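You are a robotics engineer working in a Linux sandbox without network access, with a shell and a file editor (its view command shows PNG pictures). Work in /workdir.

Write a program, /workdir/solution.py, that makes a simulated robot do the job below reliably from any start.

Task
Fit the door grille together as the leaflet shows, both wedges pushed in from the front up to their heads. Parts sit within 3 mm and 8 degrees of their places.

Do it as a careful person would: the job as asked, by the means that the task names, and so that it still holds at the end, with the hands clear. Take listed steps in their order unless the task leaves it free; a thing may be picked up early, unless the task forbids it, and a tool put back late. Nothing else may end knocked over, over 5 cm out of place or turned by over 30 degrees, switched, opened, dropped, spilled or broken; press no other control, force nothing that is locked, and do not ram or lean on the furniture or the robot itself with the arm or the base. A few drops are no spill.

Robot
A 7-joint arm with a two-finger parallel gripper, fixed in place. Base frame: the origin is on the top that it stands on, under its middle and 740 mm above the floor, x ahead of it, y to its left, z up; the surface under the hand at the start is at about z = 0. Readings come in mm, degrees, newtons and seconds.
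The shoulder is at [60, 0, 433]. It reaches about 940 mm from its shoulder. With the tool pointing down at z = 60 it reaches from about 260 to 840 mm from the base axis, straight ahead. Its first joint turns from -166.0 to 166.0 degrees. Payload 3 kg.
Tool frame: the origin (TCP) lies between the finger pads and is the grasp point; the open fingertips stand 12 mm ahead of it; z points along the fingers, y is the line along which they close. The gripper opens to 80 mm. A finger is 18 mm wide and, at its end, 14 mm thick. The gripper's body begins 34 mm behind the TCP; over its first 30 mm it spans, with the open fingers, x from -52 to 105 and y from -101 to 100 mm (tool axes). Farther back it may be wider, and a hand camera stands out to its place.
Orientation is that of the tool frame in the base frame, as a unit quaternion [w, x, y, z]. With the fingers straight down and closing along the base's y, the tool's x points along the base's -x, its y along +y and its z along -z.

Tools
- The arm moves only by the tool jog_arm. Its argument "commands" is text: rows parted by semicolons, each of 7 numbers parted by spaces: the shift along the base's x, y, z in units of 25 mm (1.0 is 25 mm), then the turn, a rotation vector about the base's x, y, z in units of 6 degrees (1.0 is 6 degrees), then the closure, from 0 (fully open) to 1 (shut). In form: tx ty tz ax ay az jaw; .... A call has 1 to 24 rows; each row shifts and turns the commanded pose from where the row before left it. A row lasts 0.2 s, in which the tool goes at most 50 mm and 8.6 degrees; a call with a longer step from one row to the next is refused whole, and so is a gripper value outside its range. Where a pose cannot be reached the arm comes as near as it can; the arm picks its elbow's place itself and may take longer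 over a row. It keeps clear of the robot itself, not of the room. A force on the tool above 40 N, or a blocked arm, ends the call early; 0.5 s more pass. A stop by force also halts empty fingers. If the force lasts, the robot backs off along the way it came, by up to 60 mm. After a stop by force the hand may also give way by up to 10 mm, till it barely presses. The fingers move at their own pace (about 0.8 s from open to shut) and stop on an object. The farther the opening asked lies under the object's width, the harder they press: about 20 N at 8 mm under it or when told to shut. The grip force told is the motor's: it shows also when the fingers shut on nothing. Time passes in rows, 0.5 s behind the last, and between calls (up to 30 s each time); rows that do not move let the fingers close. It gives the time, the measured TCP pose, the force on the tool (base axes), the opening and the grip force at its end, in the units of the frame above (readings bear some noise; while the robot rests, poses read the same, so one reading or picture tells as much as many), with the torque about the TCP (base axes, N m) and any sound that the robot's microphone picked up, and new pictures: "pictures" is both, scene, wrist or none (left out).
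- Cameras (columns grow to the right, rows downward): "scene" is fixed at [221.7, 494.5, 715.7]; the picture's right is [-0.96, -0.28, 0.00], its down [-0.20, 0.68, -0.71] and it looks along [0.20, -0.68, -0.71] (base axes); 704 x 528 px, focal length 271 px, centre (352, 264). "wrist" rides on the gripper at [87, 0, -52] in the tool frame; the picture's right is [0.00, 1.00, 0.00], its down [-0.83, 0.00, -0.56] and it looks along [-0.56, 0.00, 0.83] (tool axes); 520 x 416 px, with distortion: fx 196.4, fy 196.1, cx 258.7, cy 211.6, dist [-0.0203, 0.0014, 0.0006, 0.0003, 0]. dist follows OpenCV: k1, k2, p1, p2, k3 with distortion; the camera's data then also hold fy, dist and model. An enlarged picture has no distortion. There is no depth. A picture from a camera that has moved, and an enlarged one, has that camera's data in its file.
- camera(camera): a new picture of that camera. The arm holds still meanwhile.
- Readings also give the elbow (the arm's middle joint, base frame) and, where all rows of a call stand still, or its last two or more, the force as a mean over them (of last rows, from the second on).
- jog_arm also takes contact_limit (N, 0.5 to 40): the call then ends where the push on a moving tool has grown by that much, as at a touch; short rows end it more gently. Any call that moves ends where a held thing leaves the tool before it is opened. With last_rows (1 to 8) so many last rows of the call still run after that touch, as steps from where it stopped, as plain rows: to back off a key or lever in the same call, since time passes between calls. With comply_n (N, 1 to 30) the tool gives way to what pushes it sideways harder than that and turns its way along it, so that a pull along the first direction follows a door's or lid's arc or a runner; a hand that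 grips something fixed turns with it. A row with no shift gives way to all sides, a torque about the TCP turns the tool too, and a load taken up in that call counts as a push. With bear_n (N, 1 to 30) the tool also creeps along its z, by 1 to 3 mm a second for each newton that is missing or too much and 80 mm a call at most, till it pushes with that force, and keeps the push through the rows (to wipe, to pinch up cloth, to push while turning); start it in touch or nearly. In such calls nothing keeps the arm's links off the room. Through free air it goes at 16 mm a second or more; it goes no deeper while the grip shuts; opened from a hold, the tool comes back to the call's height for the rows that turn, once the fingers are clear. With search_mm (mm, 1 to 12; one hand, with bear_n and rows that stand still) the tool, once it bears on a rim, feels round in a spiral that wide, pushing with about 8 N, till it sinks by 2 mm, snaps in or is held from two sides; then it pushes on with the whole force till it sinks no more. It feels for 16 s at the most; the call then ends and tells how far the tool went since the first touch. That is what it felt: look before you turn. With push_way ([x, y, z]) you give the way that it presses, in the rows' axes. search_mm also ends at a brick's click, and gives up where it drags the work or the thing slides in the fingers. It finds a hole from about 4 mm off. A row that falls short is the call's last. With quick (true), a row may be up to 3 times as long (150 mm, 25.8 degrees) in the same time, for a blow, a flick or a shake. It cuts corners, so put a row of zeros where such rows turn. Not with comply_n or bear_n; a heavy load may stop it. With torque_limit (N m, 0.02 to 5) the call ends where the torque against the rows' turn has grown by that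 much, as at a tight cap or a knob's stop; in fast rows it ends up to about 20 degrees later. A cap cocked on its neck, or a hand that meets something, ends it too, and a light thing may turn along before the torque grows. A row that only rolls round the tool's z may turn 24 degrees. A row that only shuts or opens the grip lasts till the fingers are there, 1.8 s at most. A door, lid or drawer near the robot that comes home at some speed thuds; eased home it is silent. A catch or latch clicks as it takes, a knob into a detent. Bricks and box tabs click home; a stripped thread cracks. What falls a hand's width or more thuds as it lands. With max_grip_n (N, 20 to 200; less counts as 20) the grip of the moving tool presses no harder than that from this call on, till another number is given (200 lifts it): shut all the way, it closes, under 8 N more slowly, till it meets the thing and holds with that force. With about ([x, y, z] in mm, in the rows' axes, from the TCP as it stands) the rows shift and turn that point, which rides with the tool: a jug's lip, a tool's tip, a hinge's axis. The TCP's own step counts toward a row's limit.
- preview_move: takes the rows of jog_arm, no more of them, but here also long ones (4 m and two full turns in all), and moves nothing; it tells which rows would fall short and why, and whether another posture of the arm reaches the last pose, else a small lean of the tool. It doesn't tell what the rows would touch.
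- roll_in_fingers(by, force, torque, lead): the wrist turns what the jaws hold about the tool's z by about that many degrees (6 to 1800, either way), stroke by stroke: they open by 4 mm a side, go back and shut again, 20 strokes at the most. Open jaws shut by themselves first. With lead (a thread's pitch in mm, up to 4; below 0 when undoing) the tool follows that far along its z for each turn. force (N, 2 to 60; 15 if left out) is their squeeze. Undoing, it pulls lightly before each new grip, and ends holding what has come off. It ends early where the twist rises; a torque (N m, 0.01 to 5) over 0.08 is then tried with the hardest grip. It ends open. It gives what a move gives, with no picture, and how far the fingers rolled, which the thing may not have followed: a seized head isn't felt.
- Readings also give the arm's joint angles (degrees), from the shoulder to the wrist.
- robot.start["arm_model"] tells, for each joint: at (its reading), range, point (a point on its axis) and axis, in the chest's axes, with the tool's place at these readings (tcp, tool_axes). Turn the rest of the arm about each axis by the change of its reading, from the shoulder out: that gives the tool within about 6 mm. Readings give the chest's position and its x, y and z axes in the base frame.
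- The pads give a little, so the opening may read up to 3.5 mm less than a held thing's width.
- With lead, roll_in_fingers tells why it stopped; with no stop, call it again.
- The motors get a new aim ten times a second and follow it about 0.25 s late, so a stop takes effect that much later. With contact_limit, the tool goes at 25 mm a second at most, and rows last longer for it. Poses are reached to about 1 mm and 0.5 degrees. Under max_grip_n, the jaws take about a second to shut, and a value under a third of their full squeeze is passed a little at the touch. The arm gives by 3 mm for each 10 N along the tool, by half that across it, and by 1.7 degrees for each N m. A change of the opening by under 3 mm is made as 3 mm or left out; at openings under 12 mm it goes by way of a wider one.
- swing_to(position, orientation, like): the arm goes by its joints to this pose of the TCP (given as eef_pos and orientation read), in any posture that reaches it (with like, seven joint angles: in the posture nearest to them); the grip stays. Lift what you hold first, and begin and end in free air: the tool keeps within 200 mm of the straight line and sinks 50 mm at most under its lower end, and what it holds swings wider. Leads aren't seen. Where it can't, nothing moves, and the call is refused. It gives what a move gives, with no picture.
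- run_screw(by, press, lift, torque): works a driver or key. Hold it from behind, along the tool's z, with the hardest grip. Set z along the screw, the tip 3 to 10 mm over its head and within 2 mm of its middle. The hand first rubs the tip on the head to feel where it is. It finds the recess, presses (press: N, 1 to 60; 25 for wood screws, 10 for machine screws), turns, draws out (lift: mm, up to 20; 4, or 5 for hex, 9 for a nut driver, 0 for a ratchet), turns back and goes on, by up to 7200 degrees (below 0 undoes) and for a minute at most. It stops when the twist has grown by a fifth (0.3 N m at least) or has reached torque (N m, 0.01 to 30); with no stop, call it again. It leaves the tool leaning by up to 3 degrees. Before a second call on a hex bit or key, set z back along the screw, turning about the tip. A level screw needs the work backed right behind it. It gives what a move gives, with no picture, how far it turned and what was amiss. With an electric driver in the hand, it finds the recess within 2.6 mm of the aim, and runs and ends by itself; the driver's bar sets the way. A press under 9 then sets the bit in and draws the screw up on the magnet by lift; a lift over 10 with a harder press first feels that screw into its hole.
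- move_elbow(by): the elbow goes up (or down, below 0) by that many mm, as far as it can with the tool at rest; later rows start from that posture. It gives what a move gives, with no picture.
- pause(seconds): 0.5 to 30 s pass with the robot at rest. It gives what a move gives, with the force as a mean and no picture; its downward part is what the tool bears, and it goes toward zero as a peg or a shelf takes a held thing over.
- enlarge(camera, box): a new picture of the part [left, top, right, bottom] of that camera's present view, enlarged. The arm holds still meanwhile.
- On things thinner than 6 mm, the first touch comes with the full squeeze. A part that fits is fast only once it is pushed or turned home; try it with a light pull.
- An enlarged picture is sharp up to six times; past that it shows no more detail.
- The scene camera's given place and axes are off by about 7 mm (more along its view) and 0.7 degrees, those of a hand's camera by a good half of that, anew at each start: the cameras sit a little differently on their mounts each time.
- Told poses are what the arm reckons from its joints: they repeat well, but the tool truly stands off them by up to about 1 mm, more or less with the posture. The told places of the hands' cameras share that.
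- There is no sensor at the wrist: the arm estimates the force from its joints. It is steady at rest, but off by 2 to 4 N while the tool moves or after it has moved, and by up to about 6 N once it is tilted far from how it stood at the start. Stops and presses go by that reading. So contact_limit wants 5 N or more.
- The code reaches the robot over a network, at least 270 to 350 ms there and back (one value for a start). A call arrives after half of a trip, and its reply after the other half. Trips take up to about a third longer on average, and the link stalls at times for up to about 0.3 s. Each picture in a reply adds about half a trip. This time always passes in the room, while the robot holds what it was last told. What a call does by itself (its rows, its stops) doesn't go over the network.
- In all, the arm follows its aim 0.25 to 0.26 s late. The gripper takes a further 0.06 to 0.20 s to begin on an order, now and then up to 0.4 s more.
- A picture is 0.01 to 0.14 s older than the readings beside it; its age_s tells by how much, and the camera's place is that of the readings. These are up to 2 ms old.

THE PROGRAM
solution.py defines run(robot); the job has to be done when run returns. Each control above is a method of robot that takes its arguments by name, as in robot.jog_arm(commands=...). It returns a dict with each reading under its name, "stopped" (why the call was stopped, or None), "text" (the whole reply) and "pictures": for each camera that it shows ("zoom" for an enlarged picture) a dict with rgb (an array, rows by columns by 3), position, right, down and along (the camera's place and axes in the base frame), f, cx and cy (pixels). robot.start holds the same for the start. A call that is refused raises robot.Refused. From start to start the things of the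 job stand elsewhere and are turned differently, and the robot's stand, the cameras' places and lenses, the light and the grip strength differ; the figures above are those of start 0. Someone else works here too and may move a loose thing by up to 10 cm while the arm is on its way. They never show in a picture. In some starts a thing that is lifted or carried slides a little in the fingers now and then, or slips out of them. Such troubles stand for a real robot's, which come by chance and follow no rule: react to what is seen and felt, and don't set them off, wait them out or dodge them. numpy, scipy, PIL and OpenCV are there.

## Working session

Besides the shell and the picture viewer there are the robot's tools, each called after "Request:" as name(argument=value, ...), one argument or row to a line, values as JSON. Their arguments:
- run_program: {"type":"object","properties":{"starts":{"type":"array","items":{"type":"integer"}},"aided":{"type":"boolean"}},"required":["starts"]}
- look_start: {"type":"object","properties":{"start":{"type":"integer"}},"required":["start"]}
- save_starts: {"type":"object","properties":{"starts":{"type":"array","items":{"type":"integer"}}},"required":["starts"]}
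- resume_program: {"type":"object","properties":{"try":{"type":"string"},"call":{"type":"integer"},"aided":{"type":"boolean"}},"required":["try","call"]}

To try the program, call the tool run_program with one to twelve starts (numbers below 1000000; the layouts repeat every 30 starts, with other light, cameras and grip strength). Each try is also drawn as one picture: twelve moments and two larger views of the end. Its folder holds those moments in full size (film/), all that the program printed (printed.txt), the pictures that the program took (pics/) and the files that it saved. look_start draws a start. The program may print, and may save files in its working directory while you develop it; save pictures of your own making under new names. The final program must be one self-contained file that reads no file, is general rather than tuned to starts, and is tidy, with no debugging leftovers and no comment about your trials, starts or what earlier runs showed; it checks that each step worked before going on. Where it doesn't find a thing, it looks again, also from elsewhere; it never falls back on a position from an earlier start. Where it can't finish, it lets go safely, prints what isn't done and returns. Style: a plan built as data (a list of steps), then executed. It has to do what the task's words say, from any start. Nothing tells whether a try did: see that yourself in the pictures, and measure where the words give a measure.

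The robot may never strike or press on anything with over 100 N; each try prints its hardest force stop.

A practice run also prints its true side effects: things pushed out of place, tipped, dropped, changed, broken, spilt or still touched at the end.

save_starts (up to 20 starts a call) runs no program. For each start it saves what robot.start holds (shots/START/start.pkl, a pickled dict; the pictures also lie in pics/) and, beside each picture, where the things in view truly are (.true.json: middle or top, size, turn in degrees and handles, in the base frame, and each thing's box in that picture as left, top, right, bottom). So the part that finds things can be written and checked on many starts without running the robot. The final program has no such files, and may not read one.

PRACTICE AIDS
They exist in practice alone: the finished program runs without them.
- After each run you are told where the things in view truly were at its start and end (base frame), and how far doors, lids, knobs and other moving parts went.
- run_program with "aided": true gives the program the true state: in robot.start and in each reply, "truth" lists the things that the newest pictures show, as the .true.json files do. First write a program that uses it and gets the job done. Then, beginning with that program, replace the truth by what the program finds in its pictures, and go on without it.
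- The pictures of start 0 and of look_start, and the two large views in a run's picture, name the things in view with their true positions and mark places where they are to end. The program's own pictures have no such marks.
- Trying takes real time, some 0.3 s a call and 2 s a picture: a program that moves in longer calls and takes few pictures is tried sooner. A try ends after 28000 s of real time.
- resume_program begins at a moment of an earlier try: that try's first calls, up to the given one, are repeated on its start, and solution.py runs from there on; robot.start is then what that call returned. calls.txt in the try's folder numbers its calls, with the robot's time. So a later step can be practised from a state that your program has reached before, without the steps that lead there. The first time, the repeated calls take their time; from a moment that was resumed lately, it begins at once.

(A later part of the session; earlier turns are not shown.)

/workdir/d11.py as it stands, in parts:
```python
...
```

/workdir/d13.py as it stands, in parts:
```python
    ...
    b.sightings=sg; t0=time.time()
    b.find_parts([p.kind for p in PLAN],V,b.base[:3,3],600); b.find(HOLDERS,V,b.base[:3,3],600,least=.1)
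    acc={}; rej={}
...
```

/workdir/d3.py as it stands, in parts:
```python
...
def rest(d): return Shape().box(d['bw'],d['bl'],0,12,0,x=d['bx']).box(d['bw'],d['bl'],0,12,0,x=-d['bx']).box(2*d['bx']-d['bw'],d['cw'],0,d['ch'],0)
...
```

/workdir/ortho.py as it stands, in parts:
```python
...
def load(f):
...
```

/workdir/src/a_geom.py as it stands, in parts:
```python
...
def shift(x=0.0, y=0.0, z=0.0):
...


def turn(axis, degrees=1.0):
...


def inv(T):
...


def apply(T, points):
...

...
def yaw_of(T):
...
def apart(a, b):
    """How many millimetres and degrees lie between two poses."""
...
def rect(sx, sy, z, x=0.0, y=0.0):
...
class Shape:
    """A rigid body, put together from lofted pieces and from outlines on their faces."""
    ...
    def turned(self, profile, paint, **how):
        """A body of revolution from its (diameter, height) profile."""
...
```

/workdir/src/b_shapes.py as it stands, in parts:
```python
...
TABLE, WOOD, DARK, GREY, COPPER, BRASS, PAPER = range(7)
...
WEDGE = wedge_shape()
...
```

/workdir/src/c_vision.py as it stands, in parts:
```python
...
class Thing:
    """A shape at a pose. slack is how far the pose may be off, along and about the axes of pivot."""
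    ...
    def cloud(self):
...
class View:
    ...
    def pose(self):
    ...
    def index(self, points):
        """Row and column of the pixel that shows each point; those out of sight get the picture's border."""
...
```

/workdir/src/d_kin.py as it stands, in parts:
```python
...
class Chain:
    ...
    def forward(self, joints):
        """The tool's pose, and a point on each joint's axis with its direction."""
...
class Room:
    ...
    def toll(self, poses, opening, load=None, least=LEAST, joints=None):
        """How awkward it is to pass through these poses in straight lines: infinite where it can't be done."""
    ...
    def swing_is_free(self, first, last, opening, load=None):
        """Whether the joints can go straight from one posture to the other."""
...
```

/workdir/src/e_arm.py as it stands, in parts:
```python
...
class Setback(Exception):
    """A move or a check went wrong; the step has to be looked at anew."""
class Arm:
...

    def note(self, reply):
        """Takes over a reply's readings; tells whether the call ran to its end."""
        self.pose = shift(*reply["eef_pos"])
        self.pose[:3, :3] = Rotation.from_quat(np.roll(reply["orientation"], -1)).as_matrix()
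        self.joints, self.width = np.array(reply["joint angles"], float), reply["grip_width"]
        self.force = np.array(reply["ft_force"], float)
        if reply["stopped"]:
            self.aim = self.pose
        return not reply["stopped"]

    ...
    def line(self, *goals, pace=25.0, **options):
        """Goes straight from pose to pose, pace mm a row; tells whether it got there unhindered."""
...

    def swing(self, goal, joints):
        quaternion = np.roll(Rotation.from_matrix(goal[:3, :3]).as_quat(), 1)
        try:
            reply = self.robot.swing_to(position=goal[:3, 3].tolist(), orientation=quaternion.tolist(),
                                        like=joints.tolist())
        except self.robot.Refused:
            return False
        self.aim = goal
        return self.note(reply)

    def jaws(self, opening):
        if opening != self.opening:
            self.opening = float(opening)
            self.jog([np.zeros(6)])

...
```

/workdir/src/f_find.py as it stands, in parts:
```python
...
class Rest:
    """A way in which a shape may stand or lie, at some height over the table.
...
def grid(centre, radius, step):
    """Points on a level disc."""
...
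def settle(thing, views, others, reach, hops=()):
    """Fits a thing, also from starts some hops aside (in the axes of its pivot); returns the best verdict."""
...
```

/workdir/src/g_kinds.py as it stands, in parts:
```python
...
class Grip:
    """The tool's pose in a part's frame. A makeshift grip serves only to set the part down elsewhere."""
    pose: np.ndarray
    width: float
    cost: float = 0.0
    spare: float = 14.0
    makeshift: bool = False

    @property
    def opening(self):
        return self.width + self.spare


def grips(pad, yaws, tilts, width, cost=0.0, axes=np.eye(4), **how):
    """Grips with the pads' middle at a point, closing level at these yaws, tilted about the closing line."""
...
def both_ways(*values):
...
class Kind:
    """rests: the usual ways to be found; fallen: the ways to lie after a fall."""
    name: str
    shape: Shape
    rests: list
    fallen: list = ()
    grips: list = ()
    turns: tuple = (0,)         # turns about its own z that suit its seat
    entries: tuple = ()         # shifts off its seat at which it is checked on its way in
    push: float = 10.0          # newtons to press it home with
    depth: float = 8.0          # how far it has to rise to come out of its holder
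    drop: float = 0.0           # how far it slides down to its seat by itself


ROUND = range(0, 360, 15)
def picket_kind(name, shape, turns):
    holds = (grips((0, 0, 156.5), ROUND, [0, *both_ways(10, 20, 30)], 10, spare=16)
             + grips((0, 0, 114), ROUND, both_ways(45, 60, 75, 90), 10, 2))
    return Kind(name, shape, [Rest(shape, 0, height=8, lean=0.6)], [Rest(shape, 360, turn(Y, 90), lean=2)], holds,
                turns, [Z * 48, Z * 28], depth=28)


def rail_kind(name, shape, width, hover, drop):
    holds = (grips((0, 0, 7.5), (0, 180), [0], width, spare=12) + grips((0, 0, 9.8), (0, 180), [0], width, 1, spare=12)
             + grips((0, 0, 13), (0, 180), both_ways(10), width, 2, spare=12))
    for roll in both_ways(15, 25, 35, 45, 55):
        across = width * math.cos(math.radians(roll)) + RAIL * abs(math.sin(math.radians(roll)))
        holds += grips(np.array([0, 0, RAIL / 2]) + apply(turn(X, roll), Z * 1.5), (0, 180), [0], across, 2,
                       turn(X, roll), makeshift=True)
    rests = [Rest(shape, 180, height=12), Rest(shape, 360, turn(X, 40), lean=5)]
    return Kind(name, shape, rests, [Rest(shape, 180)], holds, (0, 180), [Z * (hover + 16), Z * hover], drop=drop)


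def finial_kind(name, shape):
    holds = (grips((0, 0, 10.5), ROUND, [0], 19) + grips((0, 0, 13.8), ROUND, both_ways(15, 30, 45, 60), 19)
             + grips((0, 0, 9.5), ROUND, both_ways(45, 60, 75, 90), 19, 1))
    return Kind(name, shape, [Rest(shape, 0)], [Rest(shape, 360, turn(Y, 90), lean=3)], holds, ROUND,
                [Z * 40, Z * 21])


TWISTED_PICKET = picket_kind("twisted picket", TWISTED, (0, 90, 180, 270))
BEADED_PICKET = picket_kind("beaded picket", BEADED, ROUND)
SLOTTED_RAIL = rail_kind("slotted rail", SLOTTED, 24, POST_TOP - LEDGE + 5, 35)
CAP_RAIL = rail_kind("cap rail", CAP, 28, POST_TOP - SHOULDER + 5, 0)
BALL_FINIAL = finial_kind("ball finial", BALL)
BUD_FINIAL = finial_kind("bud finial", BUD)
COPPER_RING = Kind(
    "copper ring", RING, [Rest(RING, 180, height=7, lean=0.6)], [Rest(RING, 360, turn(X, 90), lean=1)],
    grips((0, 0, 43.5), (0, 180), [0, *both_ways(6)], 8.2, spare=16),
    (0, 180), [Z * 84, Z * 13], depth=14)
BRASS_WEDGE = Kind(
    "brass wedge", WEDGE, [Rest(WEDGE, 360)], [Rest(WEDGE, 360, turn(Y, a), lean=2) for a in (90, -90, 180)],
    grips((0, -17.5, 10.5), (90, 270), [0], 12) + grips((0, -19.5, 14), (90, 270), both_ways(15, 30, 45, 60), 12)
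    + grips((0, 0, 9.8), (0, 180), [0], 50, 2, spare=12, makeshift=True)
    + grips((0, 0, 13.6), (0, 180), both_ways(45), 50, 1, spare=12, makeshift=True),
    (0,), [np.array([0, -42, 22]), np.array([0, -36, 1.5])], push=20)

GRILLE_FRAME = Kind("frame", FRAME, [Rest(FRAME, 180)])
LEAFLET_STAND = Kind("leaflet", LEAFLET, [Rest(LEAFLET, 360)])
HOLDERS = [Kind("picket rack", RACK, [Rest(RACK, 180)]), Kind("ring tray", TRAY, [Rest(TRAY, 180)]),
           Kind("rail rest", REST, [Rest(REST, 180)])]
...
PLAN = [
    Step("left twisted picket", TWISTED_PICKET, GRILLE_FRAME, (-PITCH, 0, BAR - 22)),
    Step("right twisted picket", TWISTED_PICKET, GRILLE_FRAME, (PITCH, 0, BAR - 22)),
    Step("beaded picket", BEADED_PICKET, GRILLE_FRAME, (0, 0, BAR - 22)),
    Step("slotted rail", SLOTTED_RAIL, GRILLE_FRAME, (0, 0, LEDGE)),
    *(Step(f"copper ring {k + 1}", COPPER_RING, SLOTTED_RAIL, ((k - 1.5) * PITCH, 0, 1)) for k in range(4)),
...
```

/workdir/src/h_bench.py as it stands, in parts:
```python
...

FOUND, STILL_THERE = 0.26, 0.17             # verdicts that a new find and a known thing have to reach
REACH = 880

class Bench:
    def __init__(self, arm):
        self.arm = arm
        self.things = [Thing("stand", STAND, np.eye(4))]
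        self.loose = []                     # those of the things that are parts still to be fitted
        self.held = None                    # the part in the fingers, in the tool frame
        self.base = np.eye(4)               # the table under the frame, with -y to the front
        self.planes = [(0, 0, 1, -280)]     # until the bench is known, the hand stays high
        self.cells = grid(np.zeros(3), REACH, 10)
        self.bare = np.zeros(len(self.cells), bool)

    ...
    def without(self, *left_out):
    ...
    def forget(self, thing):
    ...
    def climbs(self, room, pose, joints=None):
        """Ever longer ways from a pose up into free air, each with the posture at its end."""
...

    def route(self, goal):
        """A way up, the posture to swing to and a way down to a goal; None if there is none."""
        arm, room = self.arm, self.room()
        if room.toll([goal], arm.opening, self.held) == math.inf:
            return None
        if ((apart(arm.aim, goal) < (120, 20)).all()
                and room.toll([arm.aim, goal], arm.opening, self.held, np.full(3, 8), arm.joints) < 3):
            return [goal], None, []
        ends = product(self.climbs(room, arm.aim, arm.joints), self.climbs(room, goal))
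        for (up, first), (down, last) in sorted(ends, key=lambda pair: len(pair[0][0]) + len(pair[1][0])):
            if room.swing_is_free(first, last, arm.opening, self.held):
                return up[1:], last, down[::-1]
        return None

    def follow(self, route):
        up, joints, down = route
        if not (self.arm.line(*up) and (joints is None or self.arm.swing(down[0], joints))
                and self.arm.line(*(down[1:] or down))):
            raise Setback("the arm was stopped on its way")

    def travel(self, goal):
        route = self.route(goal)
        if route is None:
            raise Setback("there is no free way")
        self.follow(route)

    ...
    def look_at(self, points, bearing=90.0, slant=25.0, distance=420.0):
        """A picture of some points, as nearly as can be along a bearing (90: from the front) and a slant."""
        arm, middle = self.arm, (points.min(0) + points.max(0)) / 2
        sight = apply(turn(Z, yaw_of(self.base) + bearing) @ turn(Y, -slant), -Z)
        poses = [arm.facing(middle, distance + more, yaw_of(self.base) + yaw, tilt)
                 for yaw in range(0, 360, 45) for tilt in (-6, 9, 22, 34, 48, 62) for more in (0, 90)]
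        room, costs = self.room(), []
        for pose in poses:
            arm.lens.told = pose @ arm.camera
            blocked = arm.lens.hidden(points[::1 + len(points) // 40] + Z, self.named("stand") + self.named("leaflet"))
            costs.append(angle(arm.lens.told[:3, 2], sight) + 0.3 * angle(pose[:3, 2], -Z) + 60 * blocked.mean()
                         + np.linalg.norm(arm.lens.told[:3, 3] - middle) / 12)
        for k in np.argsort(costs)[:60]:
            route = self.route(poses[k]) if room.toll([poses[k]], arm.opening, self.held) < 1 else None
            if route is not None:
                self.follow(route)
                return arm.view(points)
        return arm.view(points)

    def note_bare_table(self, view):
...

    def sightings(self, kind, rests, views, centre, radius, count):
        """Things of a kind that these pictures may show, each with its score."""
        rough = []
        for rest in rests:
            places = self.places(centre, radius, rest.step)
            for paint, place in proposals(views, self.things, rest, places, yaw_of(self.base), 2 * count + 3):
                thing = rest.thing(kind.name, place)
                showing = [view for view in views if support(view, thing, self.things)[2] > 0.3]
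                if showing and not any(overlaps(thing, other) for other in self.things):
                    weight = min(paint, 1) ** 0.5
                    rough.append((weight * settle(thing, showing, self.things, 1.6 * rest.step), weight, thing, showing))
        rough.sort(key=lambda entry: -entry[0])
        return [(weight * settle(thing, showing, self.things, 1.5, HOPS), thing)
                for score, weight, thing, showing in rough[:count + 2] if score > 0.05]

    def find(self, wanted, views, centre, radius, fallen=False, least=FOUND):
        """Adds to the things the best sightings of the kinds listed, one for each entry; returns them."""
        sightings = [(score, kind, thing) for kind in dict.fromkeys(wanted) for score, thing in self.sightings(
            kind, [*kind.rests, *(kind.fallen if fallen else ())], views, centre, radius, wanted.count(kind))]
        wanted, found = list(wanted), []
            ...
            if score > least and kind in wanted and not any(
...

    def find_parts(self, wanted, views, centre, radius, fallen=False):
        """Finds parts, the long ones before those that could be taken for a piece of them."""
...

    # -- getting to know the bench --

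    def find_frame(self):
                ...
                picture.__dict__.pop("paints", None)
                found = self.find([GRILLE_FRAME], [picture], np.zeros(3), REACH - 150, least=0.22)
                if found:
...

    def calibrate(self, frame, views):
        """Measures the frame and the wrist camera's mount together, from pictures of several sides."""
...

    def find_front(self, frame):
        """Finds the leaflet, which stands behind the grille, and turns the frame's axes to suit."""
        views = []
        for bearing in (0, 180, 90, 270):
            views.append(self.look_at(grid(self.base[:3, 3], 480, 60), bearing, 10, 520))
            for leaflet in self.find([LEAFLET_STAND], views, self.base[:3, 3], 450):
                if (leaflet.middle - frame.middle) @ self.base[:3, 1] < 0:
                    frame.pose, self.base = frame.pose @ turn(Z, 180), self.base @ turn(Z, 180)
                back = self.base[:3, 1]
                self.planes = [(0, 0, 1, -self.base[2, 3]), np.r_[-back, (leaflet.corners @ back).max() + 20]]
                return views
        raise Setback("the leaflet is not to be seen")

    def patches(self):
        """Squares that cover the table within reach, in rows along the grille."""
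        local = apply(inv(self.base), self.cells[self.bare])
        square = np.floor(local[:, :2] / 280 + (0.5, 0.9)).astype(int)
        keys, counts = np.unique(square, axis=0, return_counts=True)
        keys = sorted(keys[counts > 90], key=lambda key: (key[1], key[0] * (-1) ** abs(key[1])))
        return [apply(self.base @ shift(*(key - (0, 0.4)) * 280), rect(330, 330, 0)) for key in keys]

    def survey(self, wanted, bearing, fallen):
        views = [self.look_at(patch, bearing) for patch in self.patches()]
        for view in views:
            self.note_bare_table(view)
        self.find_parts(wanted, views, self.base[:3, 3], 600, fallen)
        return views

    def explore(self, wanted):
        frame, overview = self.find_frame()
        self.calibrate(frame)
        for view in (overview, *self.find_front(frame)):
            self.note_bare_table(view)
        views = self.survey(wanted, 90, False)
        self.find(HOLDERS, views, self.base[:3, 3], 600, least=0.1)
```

View /workdir/pics/t.png

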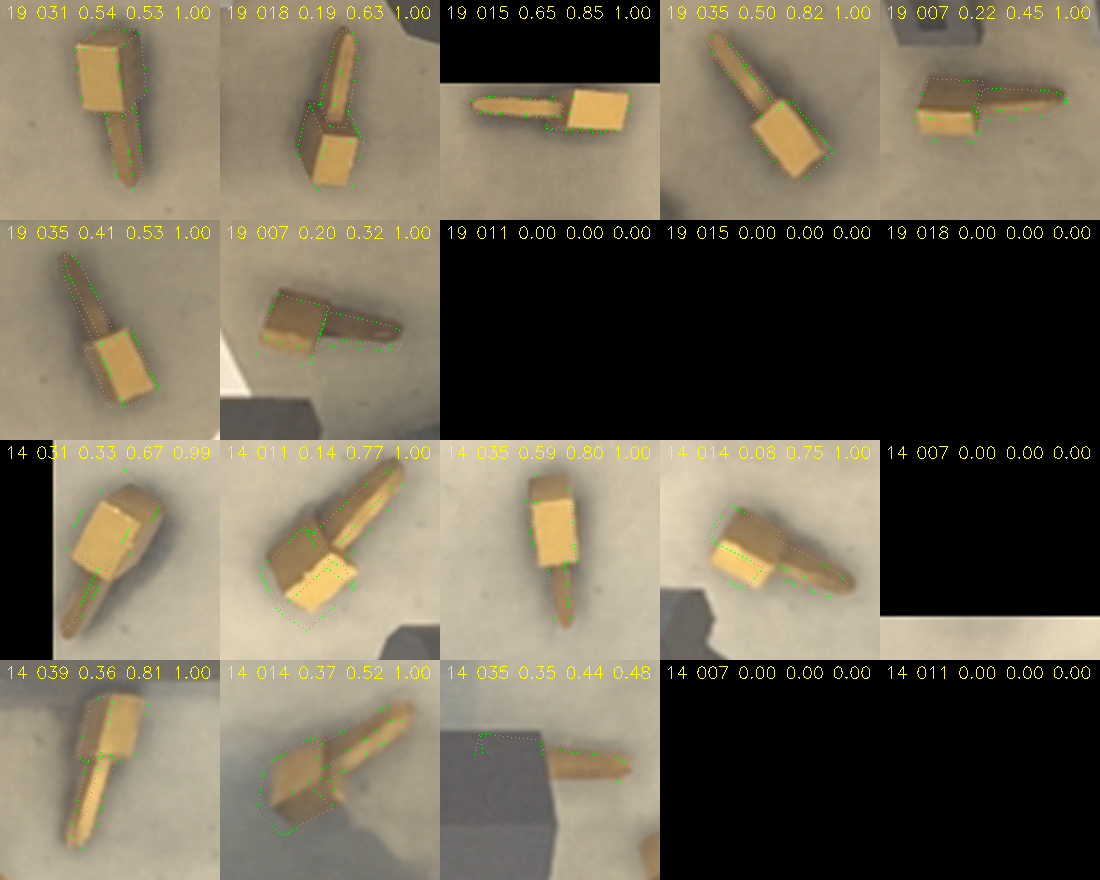

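```bash
cd /workdir && export OMP_NUM_THREADS=1 OPENBLAS_NUM_THREADS=1; python - <<'EOF'
p='src/h_bench.py'; s=open(p).read()
s=s.replace('''FOUND, STILL_THERE = 0.26, 0.17             # verdicts that a new find and a known thing have to reach
''','''SURE, LIKELY = 0.28, 0.18                   # verdicts on a find
''')
s=s.replace('''        self.base = np.eye(4)               # the table under the frame, with -y to the front
''','''        self.base = np.eye(4)               # the table under the frame, with -y to the front
        self.body = Thing("body", BODY, np.eye(4))
''')
a=s.index('    def route(self, goal):'); b=s.index('    def travel(')
s=s[:a]+'''    def route(self, goal):
        """A way up, the postures to swing between and a way down to a goal; None if there is none."""
        arm, room = self.arm, self.room()
        if room.toll([goal], arm.opening, self.held) == math.inf:
            return None
        if ((apart(arm.aim, goal) < (120, 20)).all()
                and room.toll([arm.aim, goal], arm.opening, self.held, np.full(3, 8), arm.joints) < 3):
            return [goal], None, []
        ends = product(self.climbs(room, arm.aim, arm.joints), self.climbs(room, goal))
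        wary = self.room([*self.things, self.body])
        for (up, first), (down, last) in sorted(ends, key=lambda pair: len(pair[0][0]) + len(pair[1][0])):
            if wary.swing_is_free(first, last, arm.opening, self.held):
                return up[1:], (first, last), down[::-1]
        return None

    def follow(self, route):
        up, postures, down = route
        if not (self.arm.line(*up) and (postures is None or self.arm.swing(down[0], *postures))
                and self.arm.line(*down[1:])):
            raise Setback("the arm was stopped on its way")

'''+s[b:]
s=s.replace('''        room, costs = self.room(), []
''','''        room, costs = self.room([*self.things, self.body]), []
''')
s=s.replace("def find(self, wanted, views, centre, radius, fallen=False, least=FOUND):","def find(self, wanted, views, centre, radius, least, fallen=False):")
a=s.index('    def find_parts('); b=s.index('    # -- getting to know')
s=s[:a]+'''    def missing(self, wanted):
        """Those of the kinds listed for which no loose part is known."""
        wanted = list(wanted)
        for part in self.loose:
            wanted.remove(KINDS[part.name])
        return wanted

    def find_parts(self, wanted, views, centre, radius, fallen):
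        """Finds missing parts, the long ones before those that could be taken for a piece of them."""
        doubtful = []
        for long, least in product((True, False), (SURE, (SURE + LIKELY) / 2, LIKELY)):
            kinds = [kind for kind in self.missing(wanted) if (np.ptp(kind.shape.bounds, axis=0).max() > 100) == long]
            found = self.find(kinds, views, centre, radius, least, fallen)
            self.loose += found
            doubtful += found if least < SURE else []
        return doubtful

    def confirm(self, part, view):
        """Fits a loose part to a new picture, or forgets it if it isn't there."""
        trial = replace(part)
        if settle(trial, [view], self.without(part), 4, HOPS) < LIKELY:
            self.forget(part)
            return False
        part.pose = trial.pose
        return True

    def search(self, wanted, patches, bearing, views, fallen=True):
        """Adds pictures of some patches of the table to the views, and finds missing parts on those patches."""
        for patch in patches:
            views.append(self.look_at(patch, bearing, 28))
            self.note_bare_table(views[-1])
        corners = np.concatenate(patches)
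        centre = corners.mean(0)
        for part in self.find_parts(wanted, views, centre, np.linalg.norm(corners - centre, axis=1).max(), fallen):
            views.append(self.look_at(part.corners, bearing + 45, 40, 280))
            self.confirm(part, views[-1])

    def restock(self, wanted, near):
        """Looks from ever new sides for missing parts: around a point first, then all over the table."""
        views, around = [], [apply(shift(*near[:2]) @ turn(Z, yaw_of(self.base)), rect(330, 330, self.base[2, 3]))]
        for patches, bearing in [*product([around], (90, 0, 180, 270)), *product([self.patches()], (45, 135, 270))]:
            if self.missing(wanted):
                self.search(wanted, patches, bearing, views)

'''+s[b:]
s=s.replace("np.zeros(3), REACH - 150, least=0.22)","np.zeros(3), REACH - 150, 0.22)")
a=s.index('    def find_front(')
s=s[:a]+'''    def find_front(self, frame):
        """Finds the leaflet, which stands behind the grille, and turns the frame's axes to suit."""
        views = []
        for bearing in (0, 180, 90, 270):
            views.append(self.look_at(grid(self.base[:3, 3], 480, 60), bearing, 10, 520))
            for leaflet in self.find([LEAFLET_STAND], views, self.base[:3, 3], 450, 0.22):
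                if (leaflet.middle - frame.middle) @ self.base[:3, 1] < 0:
                    frame.pose, self.base = frame.pose @ turn(Z, 180), self.base @ turn(Z, 180)
                views.append(self.look_at(grid(leaflet.middle, 380, 60), 90, 30, 480))
                self.forget(leaflet)
                if not self.find([LEAFLET_STAND], views, leaflet.middle, 250, 0.22):
                    self.things.append(leaflet)
                back = self.base[:3, 1]
                self.planes = [(0, 0, 1, -self.base[2, 3]), np.r_[-back, (self.things[-1].corners @ back).max() + 20]]
                return views
        raise Setback("the leaflet is not to be seen")

    def patches(self):
        """Squares that cover the table within reach, in rows along the grille."""
        local = apply(inv(self.base), self.cells[self.bare])
        square = np.floor(local[:, :2] / 280 + (0.5, 0.9)).astype(int)
        keys, counts = np.unique(square, axis=0, return_counts=True)
        keys = sorted(keys[counts > 90], key=lambda key: (key[1], key[0] * (-1) ** abs(key[1])))
        return [apply(self.base @ shift(*(key - (0, 0.4)) * 280), rect(330, 330, 0)) for key in keys]

    def explore(self, wanted):
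        frame, overview = self.find_frame()
        self.base = frame.pose
        views = [self.look_at(frame.corners, bearing, slant, 340)
                 for bearing, slant in ((0, 30), (90, 20), (180, 25), (270, 25))]
        self.calibrate(frame, views)
        for view in (overview, *self.find_front(frame)):
            self.note_bare_table(view)
        self.search(wanted, self.patches(), 90, views, False)
        self.find(HOLDERS, views, self.base[:3, 3], 600, 0.08)
'''
open(p,'w').write(s)

p='src/b_shapes.py'; s=open(p).read()
s+='''BODY = Shape().turned([(190, 150), (190, 620)], PAPER, at=shift(45))     # the robot keeps its swings well off itself
'''
open(p,'w').write(s)

p='src/e_arm.py'; s=open(p).read()
a=s.index('    def swing('); b=s.index('    def jaws(')
s=s[:a]+'''    def swing(self, goal, first, last):
        """Goes by the joints from one posture to another, or along the same way by short straight lines."""
        quaternion = np.roll(Rotation.from_matrix(goal[:3, :3]).as_quat(), 1)
        try:
            reply = self.robot.swing_to(position=goal[:3, 3].tolist(), orientation=quaternion.tolist(),
                                        like=last.tolist())
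        except self.robot.Refused:
            postures = np.linspace(first, last, 2 + int(np.abs(last - first).max() / 10))
            return self.line(*(self.chain.forward(joints)[0] for joints in postures[1:-1]), goal)
        self.aim = goal
        return self.note(reply)

'''+s[b:]
open(p,'w').write(s)

p='src/g_kinds.py'; s=open(p).read()
s=s.replace('''
GRILLE_FRAME = Kind(''','''KINDS = {kind.name: kind for kind in (TWISTED_PICKET, BEADED_PICKET, SLOTTED_RAIL, CAP_RAIL, COPPER_RING, BRASS_WEDGE,
                                      BALL_FINIAL, BUD_FINIAL)}

GRILLE_FRAME = Kind(''')
open(p,'w').write(s)

p='d13.py'; s=open(p).read()
s=s.replace("b.find_parts([p.kind for p in PLAN],V,b.base[:3,3],600); b.find(HOLDERS,V,b.base[:3,3],600,least=.1)","D=b.find_parts([p.kind for p in PLAN],V,b.base[:3,3],600,False); b.find(HOLDERS,V,b.base[:3,3],600,.08)")
open(p,'w').write(s)
EOF
(python d13.py 7 13 1 6 > a.txt &  python d13.py 16 19 10 14 > b.txt; wait); cat a.txt b.txt; grep -h -i "stopped\|refus" runs/00*/printed.txt | sort | uniq -c | sort -rn | head; head -c 1200 runs/009_start0/calls.txt
```

```text
7 30s [] 
    twiste 0.45/0.05 beaded 0.44/0.09 slotte 0.48/0.00 cap ra 0.54/0.00 copper 0.34/0.00 brass  0.37/0.00 ball f 0.22/0.00 bud fi 0.31/0.12 picket 0.28/0.00 ring t 0.32/0.00 rail r 0.25/0.00 {}
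13 33s [] 
    twiste 0.38/0.07 slotte 0.62/0.00 cap ra 0.49/0.00 beaded 0.27/0.16 copper 0.22/0.11 brass  0.37/0.00 ball f 0.24/0.00 bud fi 0.37/0.13 picket 0.30/0.00 ring t 0.23/0.00 rail r 0.20/0.00 {}
1 30s ['tray 999', 'slotted rail 7'] 
    twiste 0.38/0.05 beaded 0.38/0.09 slotte 0.46/0.00 cap ra 0.60/0.00 copper 0.42/0.00 brass  0.42/0.00 ball f 0.53/0.00 bud fi 0.40/0.07 picket 0.27/0.00 rail r 0.18/0.00 {}
6 30s [] 
    twiste 0.46/0.00 beaded 0.46/0.12 slotte 0.41/0.00 cap ra 0.63/0.00 copper 0.41/0.00 brass  0.35/0.00 ball f 0.42/0.12 bud fi 0.50/0.16 picket 0.30/0.00 ring t 0.24/0.00 rail r 0.20/0.00 {}
16 33s [] 
    twiste 0.45/0.00 beaded 0.36/0.00 slotte 0.65/0.00 cap ra 0.53/0.00 copper 0.29/0.00 brass  0.37/0.00 ball f 0.34/0.00 bud fi 0.44/0.14 picket 0.38/0.00 ring t 0.29/0.00 rail r 0.23/0.00 {}
19 38s ['tray 14', 'brass wedge 148', 'leaflet 29'] 
    twiste 0.44/0.00 beaded 0.40/0.00 slotte 0.49/0.00 cap ra 0.42/0.00 copper 0.23/0.10 brass  0.29/0.11 ball f 0.20/0.18 bud fi 0.35/0.12 picket 0.33/0.00 ring t 0.19/0.00 rail r 0.26/0.00 {}
10 30s ['copper ring 6', 'leaflet 111'] 
    twiste 0.36/0.00 beaded 0.39/0.10 slotte 0.65/0.00 cap ra 0.53/0.00 copper 0.24/0.08 brass  0.42/0.00 ball f 0.41/0.00 bud fi 0.38/0.17 picket 0.36/0.00 ring t 0.25/0.00 rail r 0.30/0.00 {}
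14 34s ['tray 999'] 
    twiste 0.43/0.00 slotte 0.64/0.00 cap ra 0.51/0.00 beaded 0.28/0.00 copper 0.27/0.11 brass  0.22/0.00 ball f 0.33/0.00 bud fi 0.29/0.14 picket 0.28/0.00 rail r 0.16/0.00 {}
      1 {'stopped': None, 'text': 'time_s: 0.0\neef_pos: [397.9, -101.3, 394.9]\norientation: [0.001, 0.002, 1.0, 0.0]\nft_force: [0.0, 0.0, 0.0]\nmoment: [0.0, 0.0, 0.0]\ngrip_width: 80.0\ngrip_force: 0.1\njoint angles: [-14.3, -32.9, -2.4, 156.1, -1.5, 56.6, -15.3]\nelbow: [-40.1, 22.0, 742.9]\nchest position: [-0.0, -0.1, 433.2]\nchest axes: [[1.0, 0.0, 0.0], [0.0, 1.0, 0.0], [0.0, 0.0, 1.0]]', 'time_s': 0.0, 'eef_pos': [397.9, -101.3, 394.9], 'orientation': [0.001, 0.002, 1.0, 0.0], 'ft_force': [0.0, 0.0, 0.0], 'moment': [0.0, 0.0, 0.0], 'grip_width': 80.0, 'grip_force': 0.1, 'joint angles': [-14.3, -32.9, -2.4, 156.1, -1.5, 56.6, -15.3], 'elbow': [-40.1, 22.0, 742.9], 'chest position': [-0.0, -0.1, 433.2], 'chest axes': [[1.0, 0.0, 0.0], [0.0, 1.0, 0.0], [0.0, 0.0, 1.0]], 'truth': [{'name': 'twisted picket', 'centre': [815.0, 10.0, 95.0], 'size': [15.0, 15.0, 174.0], 'yaw': 180.0, 'tilt': 0, 'foot_top_z': [8.0, 182.0]}, {'name': 'ball finial', 'centre': [476.0, -41.0, 21.0], 'size': [22.0, 22.0, 43.0], 'yaw': 157.0, 'tilt': 0, 'foot_top_z': [0.0, 43.0]}, {'name': 'beaded picket', 'centre': [705.0, 10.0, 95.0], 'size': [21.0, 21.0, 174.0], 'yaw': -180.0, 'tilt': 0, 'foot_top_z': [8.0, 182.0]}, {'name': 'bud finial', 'centre': [239.0, 275.0, 22.0], 'size': [19.0, 19.0, 44.0], 'yaw': -32.0, 'tilt': 0, 'foot_top_z': [0.0, 44.0]}, {'name': 'twisted picket', 'centre': [760.0, 10.0, 95.0], 'size': [15.0, 15.0, 174.0], 'yaw': 180.0, 'tilt': 0, 'foot_top_z': [8.0, 182.0]}, {'name': 'ball finial', 'centre': [270.0, 67.0, 21.0], 'size': [22.0, 22.0, 43.0], 'yaw': 71.0, 'tilt': 0, 'foot_top_z':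 [0.0, 43.0]}, {'name': 'copper ring', 'centre': [790.0, 170.0, 29.0], 'size': [37.0, 10.0, 45.0], 'yaw': 180.0, 'tilt': 0, 'foot_top_z': [7.0, 52.0]}, {'name': 'copper ring', 'centre': [790.0, 110.0, 29.0], 'size': [37.0, 10.0, 45.0], 'yaw': 180.0, 'tilt': 0, 'foot_top_z': [7.0, 52.0]}, {'name': 'copper ring', 'centre': [710.0, 170.0, 29.0], 'size': [37.0, 10.0, 45.0], 'yaw': 180.0, 'tilt': 0, 'foot_top_z': [7.0, 52.0]}, {'name': 'copper ring', 'centre': [710.0, 110.0, 29.0], 'size': [37.0, 10.0, 45.0], 'yaw': 180.0, 'tilt': 0, 'foot_top_z': [7.0, 52.0]}, {'name': 'slotted rail', 'centre': [449.0, 153.0, 16.0], 'size': [236.0, 24.0, 8.0], 'yaw': 179.0, 'tilt': 0, 'foot_top_z': [12.0, 20.0]}, {'name': 'cap rail', 'centre': [470.0, 207.0, 16.0], 'size': [236.0, 28.0, 8.0], 'yaw': 180.0, 'tilt': 0, 'foot_top_z': [12.0, 20.0]}, {'name': 'brass wedge', 'centre': [301.0, 255.0, 10.0], 'size': [12.0, 50.0, 19.0], 'yaw': 179.0, 'tilt': 0, 'foot_top_z': [0.0, 19.0]}, {'name': 'brass wedge', 'centre': [190.0, 153.0, 10.0], 'size': [12.0, 50.0, 19.0], 'yaw': -168.0, 'tilt': 0, 'foot_top_z': [0.0, 19.0]}, {'name': 'leaflet', 'centre': [570.0, -242.0, 133.0], 'size': [420.0, 193.0, 265.0], 'yaw': 179.0, 'tilt': 0, 'foot_top_z': [0.0, 265.0]}], 'pictures': None, 'arm_model': {'at': [-14.31, -32.88, -2.37, 156.09, -1.49, 56.65, -15.34], 'range': [[-164.0, 164.0], [-99.0, 99.0], [-164.0, 164.0], [6.0, 174.0], [-164.0, 164.0], [-33.0, 179.0], [-209.0, 119.0]], 'point': [[60.0, 0.0, 0.0], [60.0, 0.0, 0.0], [-106.2, 42.4, 265.4], [-40.0, 22.0, 310.2], [312.6, -77.8, 168.7], [312.6, -77.8, 168.7], [397.6, -101.3, 61.9]], 'axis': [[0.0, 0.0, 1.0], [0.2472, 0.969, 0.0], [-0.526, 0.1342, 0.8398], [0.2807, 0.9595, 0.0225], [0.8062, -0.223, -0.548], [0.2671, 0.9637, 0.0008], [0.0023, 0.0002, -1.0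]], 'slides': [False, False, False, False, False, False, False], 'tcp': [397.9, -101.3, -38.1], 'tool_axes': [[-1.0, 0.0026, -0.0023], [0.0026, 1.0, 0.0002], [0.0023, 0.0002, -1.0]]}}
      1 [230, 0, 15] 0 {'stopped': None, 'text': "would fall short: row 2 (row 2: the arm would meet the robot's body; short by 33.0 mm and 0.0 degrees; no clear posture reaches the last pose from here; it does with the tool turned by [-21.0, 21.0, 0.0] degrees about the base axes)", 'would fall short': "row 2 (row 2: the arm would meet the robot's body; short by 33.0 mm and 0.0 degrees; no clear posture reaches the last pose from here; it does with the tool turned by [-21.0, 21.0, 0.0] degrees about the base axes)", 'pictures': {}}
      1 [200, 150, 15] 0 {'stopped': None, 'text': "would fall short: row 2 (row 2: the arm would meet the robot's body; short by 68.0 mm and 0.0 degrees; no clear posture reaches the last pose from here; it does with the tool turned by [0.0, 30.0, 0.0] degrees about the base axes)", 'would fall short': "row 2 (row 2: the arm would meet the robot's body; short by 68.0 mm and 0.0 degrees; no clear posture reaches the last pose from here; it does with the tool turned by [0.0, 30.0, 0.0] degrees about the base axes)", 'pictures': {}}
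      1 [185, 0, 15] 45 {'stopped': None, 'text': 'every row is in reach', 'every row is in reach': '', 'pictures': {}}
      1 [185, 0, 15] 30 {'stopped': None, 'text': "would fall short: row 2 (row 2: the arm would meet the robot's body; short by 42.0 mm and 0.0 degrees; no clear posture reaches the last pose from here; it does with the tool turned by [-18.0, 21.0, 11.0] degrees about the base axes)", 'would fall short': "row 2 (row 2: the arm would meet the robot's body; short by 42.0 mm and 0.0 degrees; no clear posture reaches the last pose from here; it does with the tool turned by [-18.0, 21.0, 11.0] degrees about the base axes)", 'pictures': {}}
      1 [185, 0, 15] 0 {'stopped': None, 'text': "would fall short: row 2 (row 2: the arm would meet the robot's body; short by 94.0 mm and 0.0 degrees; no clear posture reaches the last pose from here)", 'would fall short': "row 2 (row 2: the arm would meet the robot's body; short by 94.0 mm and 0.0 degrees; no clear posture reaches the last pose from here)", 'pictures': {}}
      1 Refused: it found no way there; nothing moved
1 1.3 s swing_to
2 2.4 s swing_to
3 3.4 s swing_to
4 4.6 s swing_to
5 5.6 s swing_to
6 6.7 s swing_to
7 8.4 s jog_arm
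8 11.3 s jog_arm
9 14.2 s jog_arm
10 15.6 s jog_arm
11 17.4 s jog_arm
12 19.3 s jog_arm
13 20.9 s jog_arm
14 23.6 s swing_to
15 25.8 s jog_arm
16 27.5 s jog_arm
17 31.9 s swing_to
18 37.6 s jog_arm
19 41.7 s jog_arm
```

```bash
cd /workdir && cat > src/i_choose.py <<'EOF'


# ---------------------------------------------------------------------------
# Choosing a part, a grip and a place to set something down
# ---------------------------------------------------------------------------

APPROACH = 60                               # the hand comes and goes along its fingers by so many millimetres


def backed(pose):
    return pose @ shift(z=-APPROACH)


def cheapest(options, toll):
    """Of (cost, option) pairs, the option with the least cost and toll together; None if all are barred."""
    least, choice = math.inf, None
    for cost, option in sorted(options, key=lambda pair: pair[0]):
        if cost >= least:
            break
        total = cost + toll(*option)
        if total < least:
            least, choice = total, option
    return choice


class Chooser:
    """Rates ways of taking and leaving a part among some things. Barred tool poses are left out."""

    def __init__(self, bench, things, part, barred=()):
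        self.room = bench.room([thing for thing in things if thing is not part])
        self.kind, self.barred, self.known = KINDS[part.name], barred, {}

    def toll(self, way, opening):
        key = (np.round(way, 2) + 0.0).tobytes(), opening
        if key not in self.known:
            barred = any((apart(pose, other) < (8, 12)).all() for pose in way for other in self.barred)
            self.known[key] = math.inf if barred else self.room.toll(way, opening)
        return self.known[key]

    def at_rest(self, pose, grip):
        """The toll on taking the part from a pose on the bench, or on leaving it there."""
        tool = pose @ grip.pose
        return self.toll([shift(z=self.kind.depth + 10) @ tool, tool, backed(tool)], grip.opening)

    def at_seat(self, seat, grip):
        way = [seat @ shift(*offset) @ grip.pose for offset in (*self.kind.entries, Z * self.kind.drop)]
        return self.toll([*way, backed(way[-1])], grip.opening)

    def to_seat(self, pose, seat, grips=None):
        """The grip, and the seat turned as suits best, for a part that lies at a pose."""
        seats = [seat @ turn(Z, yaw) for yaw in self.kind.turns]
        options = [(grip.cost + apart(pose, goal)[1] / 150, (grip, goal))
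                   for goal in seats for grip in grips or self.kind.grips if not grip.makeshift]
        return cheapest(options, lambda grip, goal: self.both(pose, grip, self.at_seat, goal))

    def both(self, pose, grip, second, goal):
        toll = self.at_rest(pose, grip)
        return toll if toll == math.inf else toll + second(goal, grip)
EOF
python - <<'EOF'
import json
T=json.load(open('/workdir/shots/0/pics/000_scene.true.json')); print({k:(v if k!='things' else len(v)) for k,v in T.items()}); print(T['things'][0])
EOF
grep -n "stopped" exp2.py exp3.py | head; grep -h "contact\|touch" runs/00[5-9]*/printed.txt | cut -c1-300 | head -12
```

```text
{'time_s': 0.0, 'things': 15}
{'name': 'twisted picket', 'centre': [815.0, 10.0, 95.0], 'size': [15.0, 15.0, 174.0], 'yaw': 180.0, 'tilt': 0, 'foot_top_z': [8.0, 182.0], 'box': [202, 241, 222, 277]}
```

```bash
cd /workdir && cat > src/i_choose.py <<'EOF'


# ---------------------------------------------------------------------------
# Choosing a part, a grip and a place to set something down
# ---------------------------------------------------------------------------

APPROACH = 60                               # the hand comes and goes along its fingers by so many millimetres


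def backed(pose):
    return pose @ shift(z=-APPROACH)


@dataclass(eq=False)
class Move:
    """A part, the grip to take it with, and the pose to bring it to."""
    cost: float
    part: Thing
    grip: Grip
    goal: np.ndarray


class Chooser:
    """Rates ways of taking and leaving a part among some things. Barred tool poses are left out."""

    def __init__(self, bench, things, part, barred=()):
        self.room = bench.room([thing for thing in things if thing is not part])
        self.part, self.kind, self.barred, self.known = part, KINDS[part.name], barred, {}

    def toll(self, way, opening):
        key = (np.round(way, 2) + 0.0).tobytes(), opening
        if key not in self.known:
            barred = any((apart(way[-2], other) < (8, 12)).all() for other in self.barred)
            self.known[key] = math.inf if barred else self.room.toll(way, opening)
        return self.known[key]

    def at_rest(self, pose, grip):
        """The toll on taking the part from a pose on the bench, or on leaving it there."""
        tool = pose @ grip.pose
        return self.toll([shift(z=self.kind.rise) @ tool, tool, backed(tool)], grip.opening)

    def at_seat(self, seat, grip):
        way = [seat @ shift(*offset) @ grip.pose for offset in (*self.kind.entries, Z * self.kind.drop)]
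        return self.toll([*way, backed(way[-1])], grip.opening)

    def can_take(self):
        return any(self.at_rest(self.part.pose, grip) < math.inf for grip in self.kind.grips)

    def cheapest(self, pose, grips, goals, leave):
        """The best move from a pose to one of some (cost, goal) pairs; None if there is none."""
        best = Move(math.inf, self.part, None, None)
        goals = sorted(goals, key=lambda pair: pair[0])
        for grip in sorted(grips, key=lambda grip: grip.cost):
            so_far = grip.cost + (self.at_rest(pose, grip) if grip.cost < best.cost and pose is not None else 0)
            for cost, goal in goals:
                if so_far + cost < best.cost and (total := so_far + cost + leave(goal, grip)) < best.cost:
                    best = Move(total, self.part, grip, goal)
        return best if best.grip else None

    def to_seat(self, pose, seat):
        goals = [seat @ turn(Z, yaw) for yaw in self.kind.turns]
        return self.cheapest(pose, [grip for grip in self.kind.grips if not grip.makeshift],
                             [(apart(pose, goal)[1] / 120, goal) for goal in goals], self.at_seat)

    def to_table(self, pose, grips, spots, afterwards):
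        """The best move to one of some (cost, pose) spots, with the cost of what comes afterwards."""
        later = {}

        def leave(goal, grip):
            toll = self.at_rest(goal, grip)
            if toll < math.inf and id(goal) not in later:
                later[id(goal)] = afterwards(goal)
            return toll + later.get(id(goal), 0)

        return self.cheapest(pose, grips, spots, leave)
EOF
python - <<'EOF'
p='/workdir/src/e_arm.py'; s=open(p).read()
s=s.replace('''    def note(self, reply):''','''    @property
    def span(self):
        """How far the fingers stand apart."""
        return max(self.opening, self.width)

    def note(self, reply):''')
open(p,'w').write(s)
p='/workdir/src/h_bench.py'; s=open(p).read()
s=s.replace('arm.opening','arm.span')
s=s.replace('''    def sightings(self''','''    def spots(self, part, rest):
        """Poses on free table for a part that rests in some way, each with a cost."""
        room, bare = self.room(self.without(part)), cKDTree(self.cells[self.bare])
        covered = cKDTree(np.r_[self.cells[~self.bare], room.cloud * (1, 1, 0)])
        places = self.places(self.base[:3, 3], 500, 30)
        places = places[(bare.query(places)[0] < 10) & (np.abs(np.linalg.norm(places, axis=1) - 510) < 170)]
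        footprint = apply(rest.pose, part.shape.cloud[::5]) * (1, 1, 0)
        spots = []
        for yaw in range(0, 360, 30):
            turned = turn(Z, yaw_of(self.base) + yaw)
            clear = covered.query(places[:, None] + apply(turned, footprint))[0].min(1, initial=70)
            costs = (70 - clear) / 15 + np.linalg.norm(places - part.middle, axis=1) / 400
            spots += [(costs[k], shift(*places[k]) @ turned @ rest.pose) for k in np.argsort(costs)[:12] if clear[k] > 12]
        return spots

    def sightings(self''')
open(p,'w').write(s)
p='/workdir/src/g_kinds.py'; s=open(p).read()
s=s.replace('''    depth: float = 8.0          # how far it has to rise to come out of its holder
''','''    rise: float = 20.0          # how far it has to be lifted to come clear of its holder
''').replace('depth=28','rise=38').replace('depth=14','rise=24')
s=s.replace('''    drop: float = 0.0           # how far it slides down to its seat by itself
''','''    drop: float = 0.0           # how far it slides down to its seat by itself
    laid: Rest = None           # how it is set down on the table
''')
s=s.replace('''    return Kind(name, shape, rests, [Rest(shape, 180)], holds, (0, 180), [Z * (hover + 16), Z * hover], drop=drop)''','''    return Kind(name, shape, rests, [Rest(shape, 180)], holds, (0, 180), [Z * (hover + 16), Z * hover], drop=drop,
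                laid=Rest(shape, 180))''')
s=s.replace('''                [Z * 40, Z * 21])''','''                [Z * 40, Z * 21], laid=Rest(shape, 0))''')
s=s.replace('''np.array([0, -36, 1.5])], push=20)''','''np.array([0, -36, 1.5])], push=20, laid=Rest(WEDGE, 360))''')
s=s.replace('''    grips((0, -17.5, 10.5), (90, 270), [0], 12) + grips((0, -19.5, 14), (90, 270), both_ways(15, 30, 45, 60), 12)
''','''    grips((0, -17.5, 10.5), [270], [0], 12) + grips((0, -19.5, 14), [270], both_ways(15, 30, 45, 60), 12)
    + grips((0, -17.5, 10.5), [90], [0], 12, 3) + grips((0, -19.5, 14), [90], both_ways(15, 30, 45, 60), 12, 3)
''')
open(p,'w').write(s)
EOF
cat > d19.py <<'EOF'
from dev import *
g=BRASS_WEDGE.grips[0]; print('camera in wedge frame',apply(g.pose,[87,0,-52]))
for g in BRASS_WEDGE.grips[1:3]: print(g.pose[:3,2])
EOF
python d19.py
```

```text
camera in wedge frame [ 0.  69.5 66. ]
[ 0.    0.26 -0.97]
[-0.   -0.26 -0.97]
```

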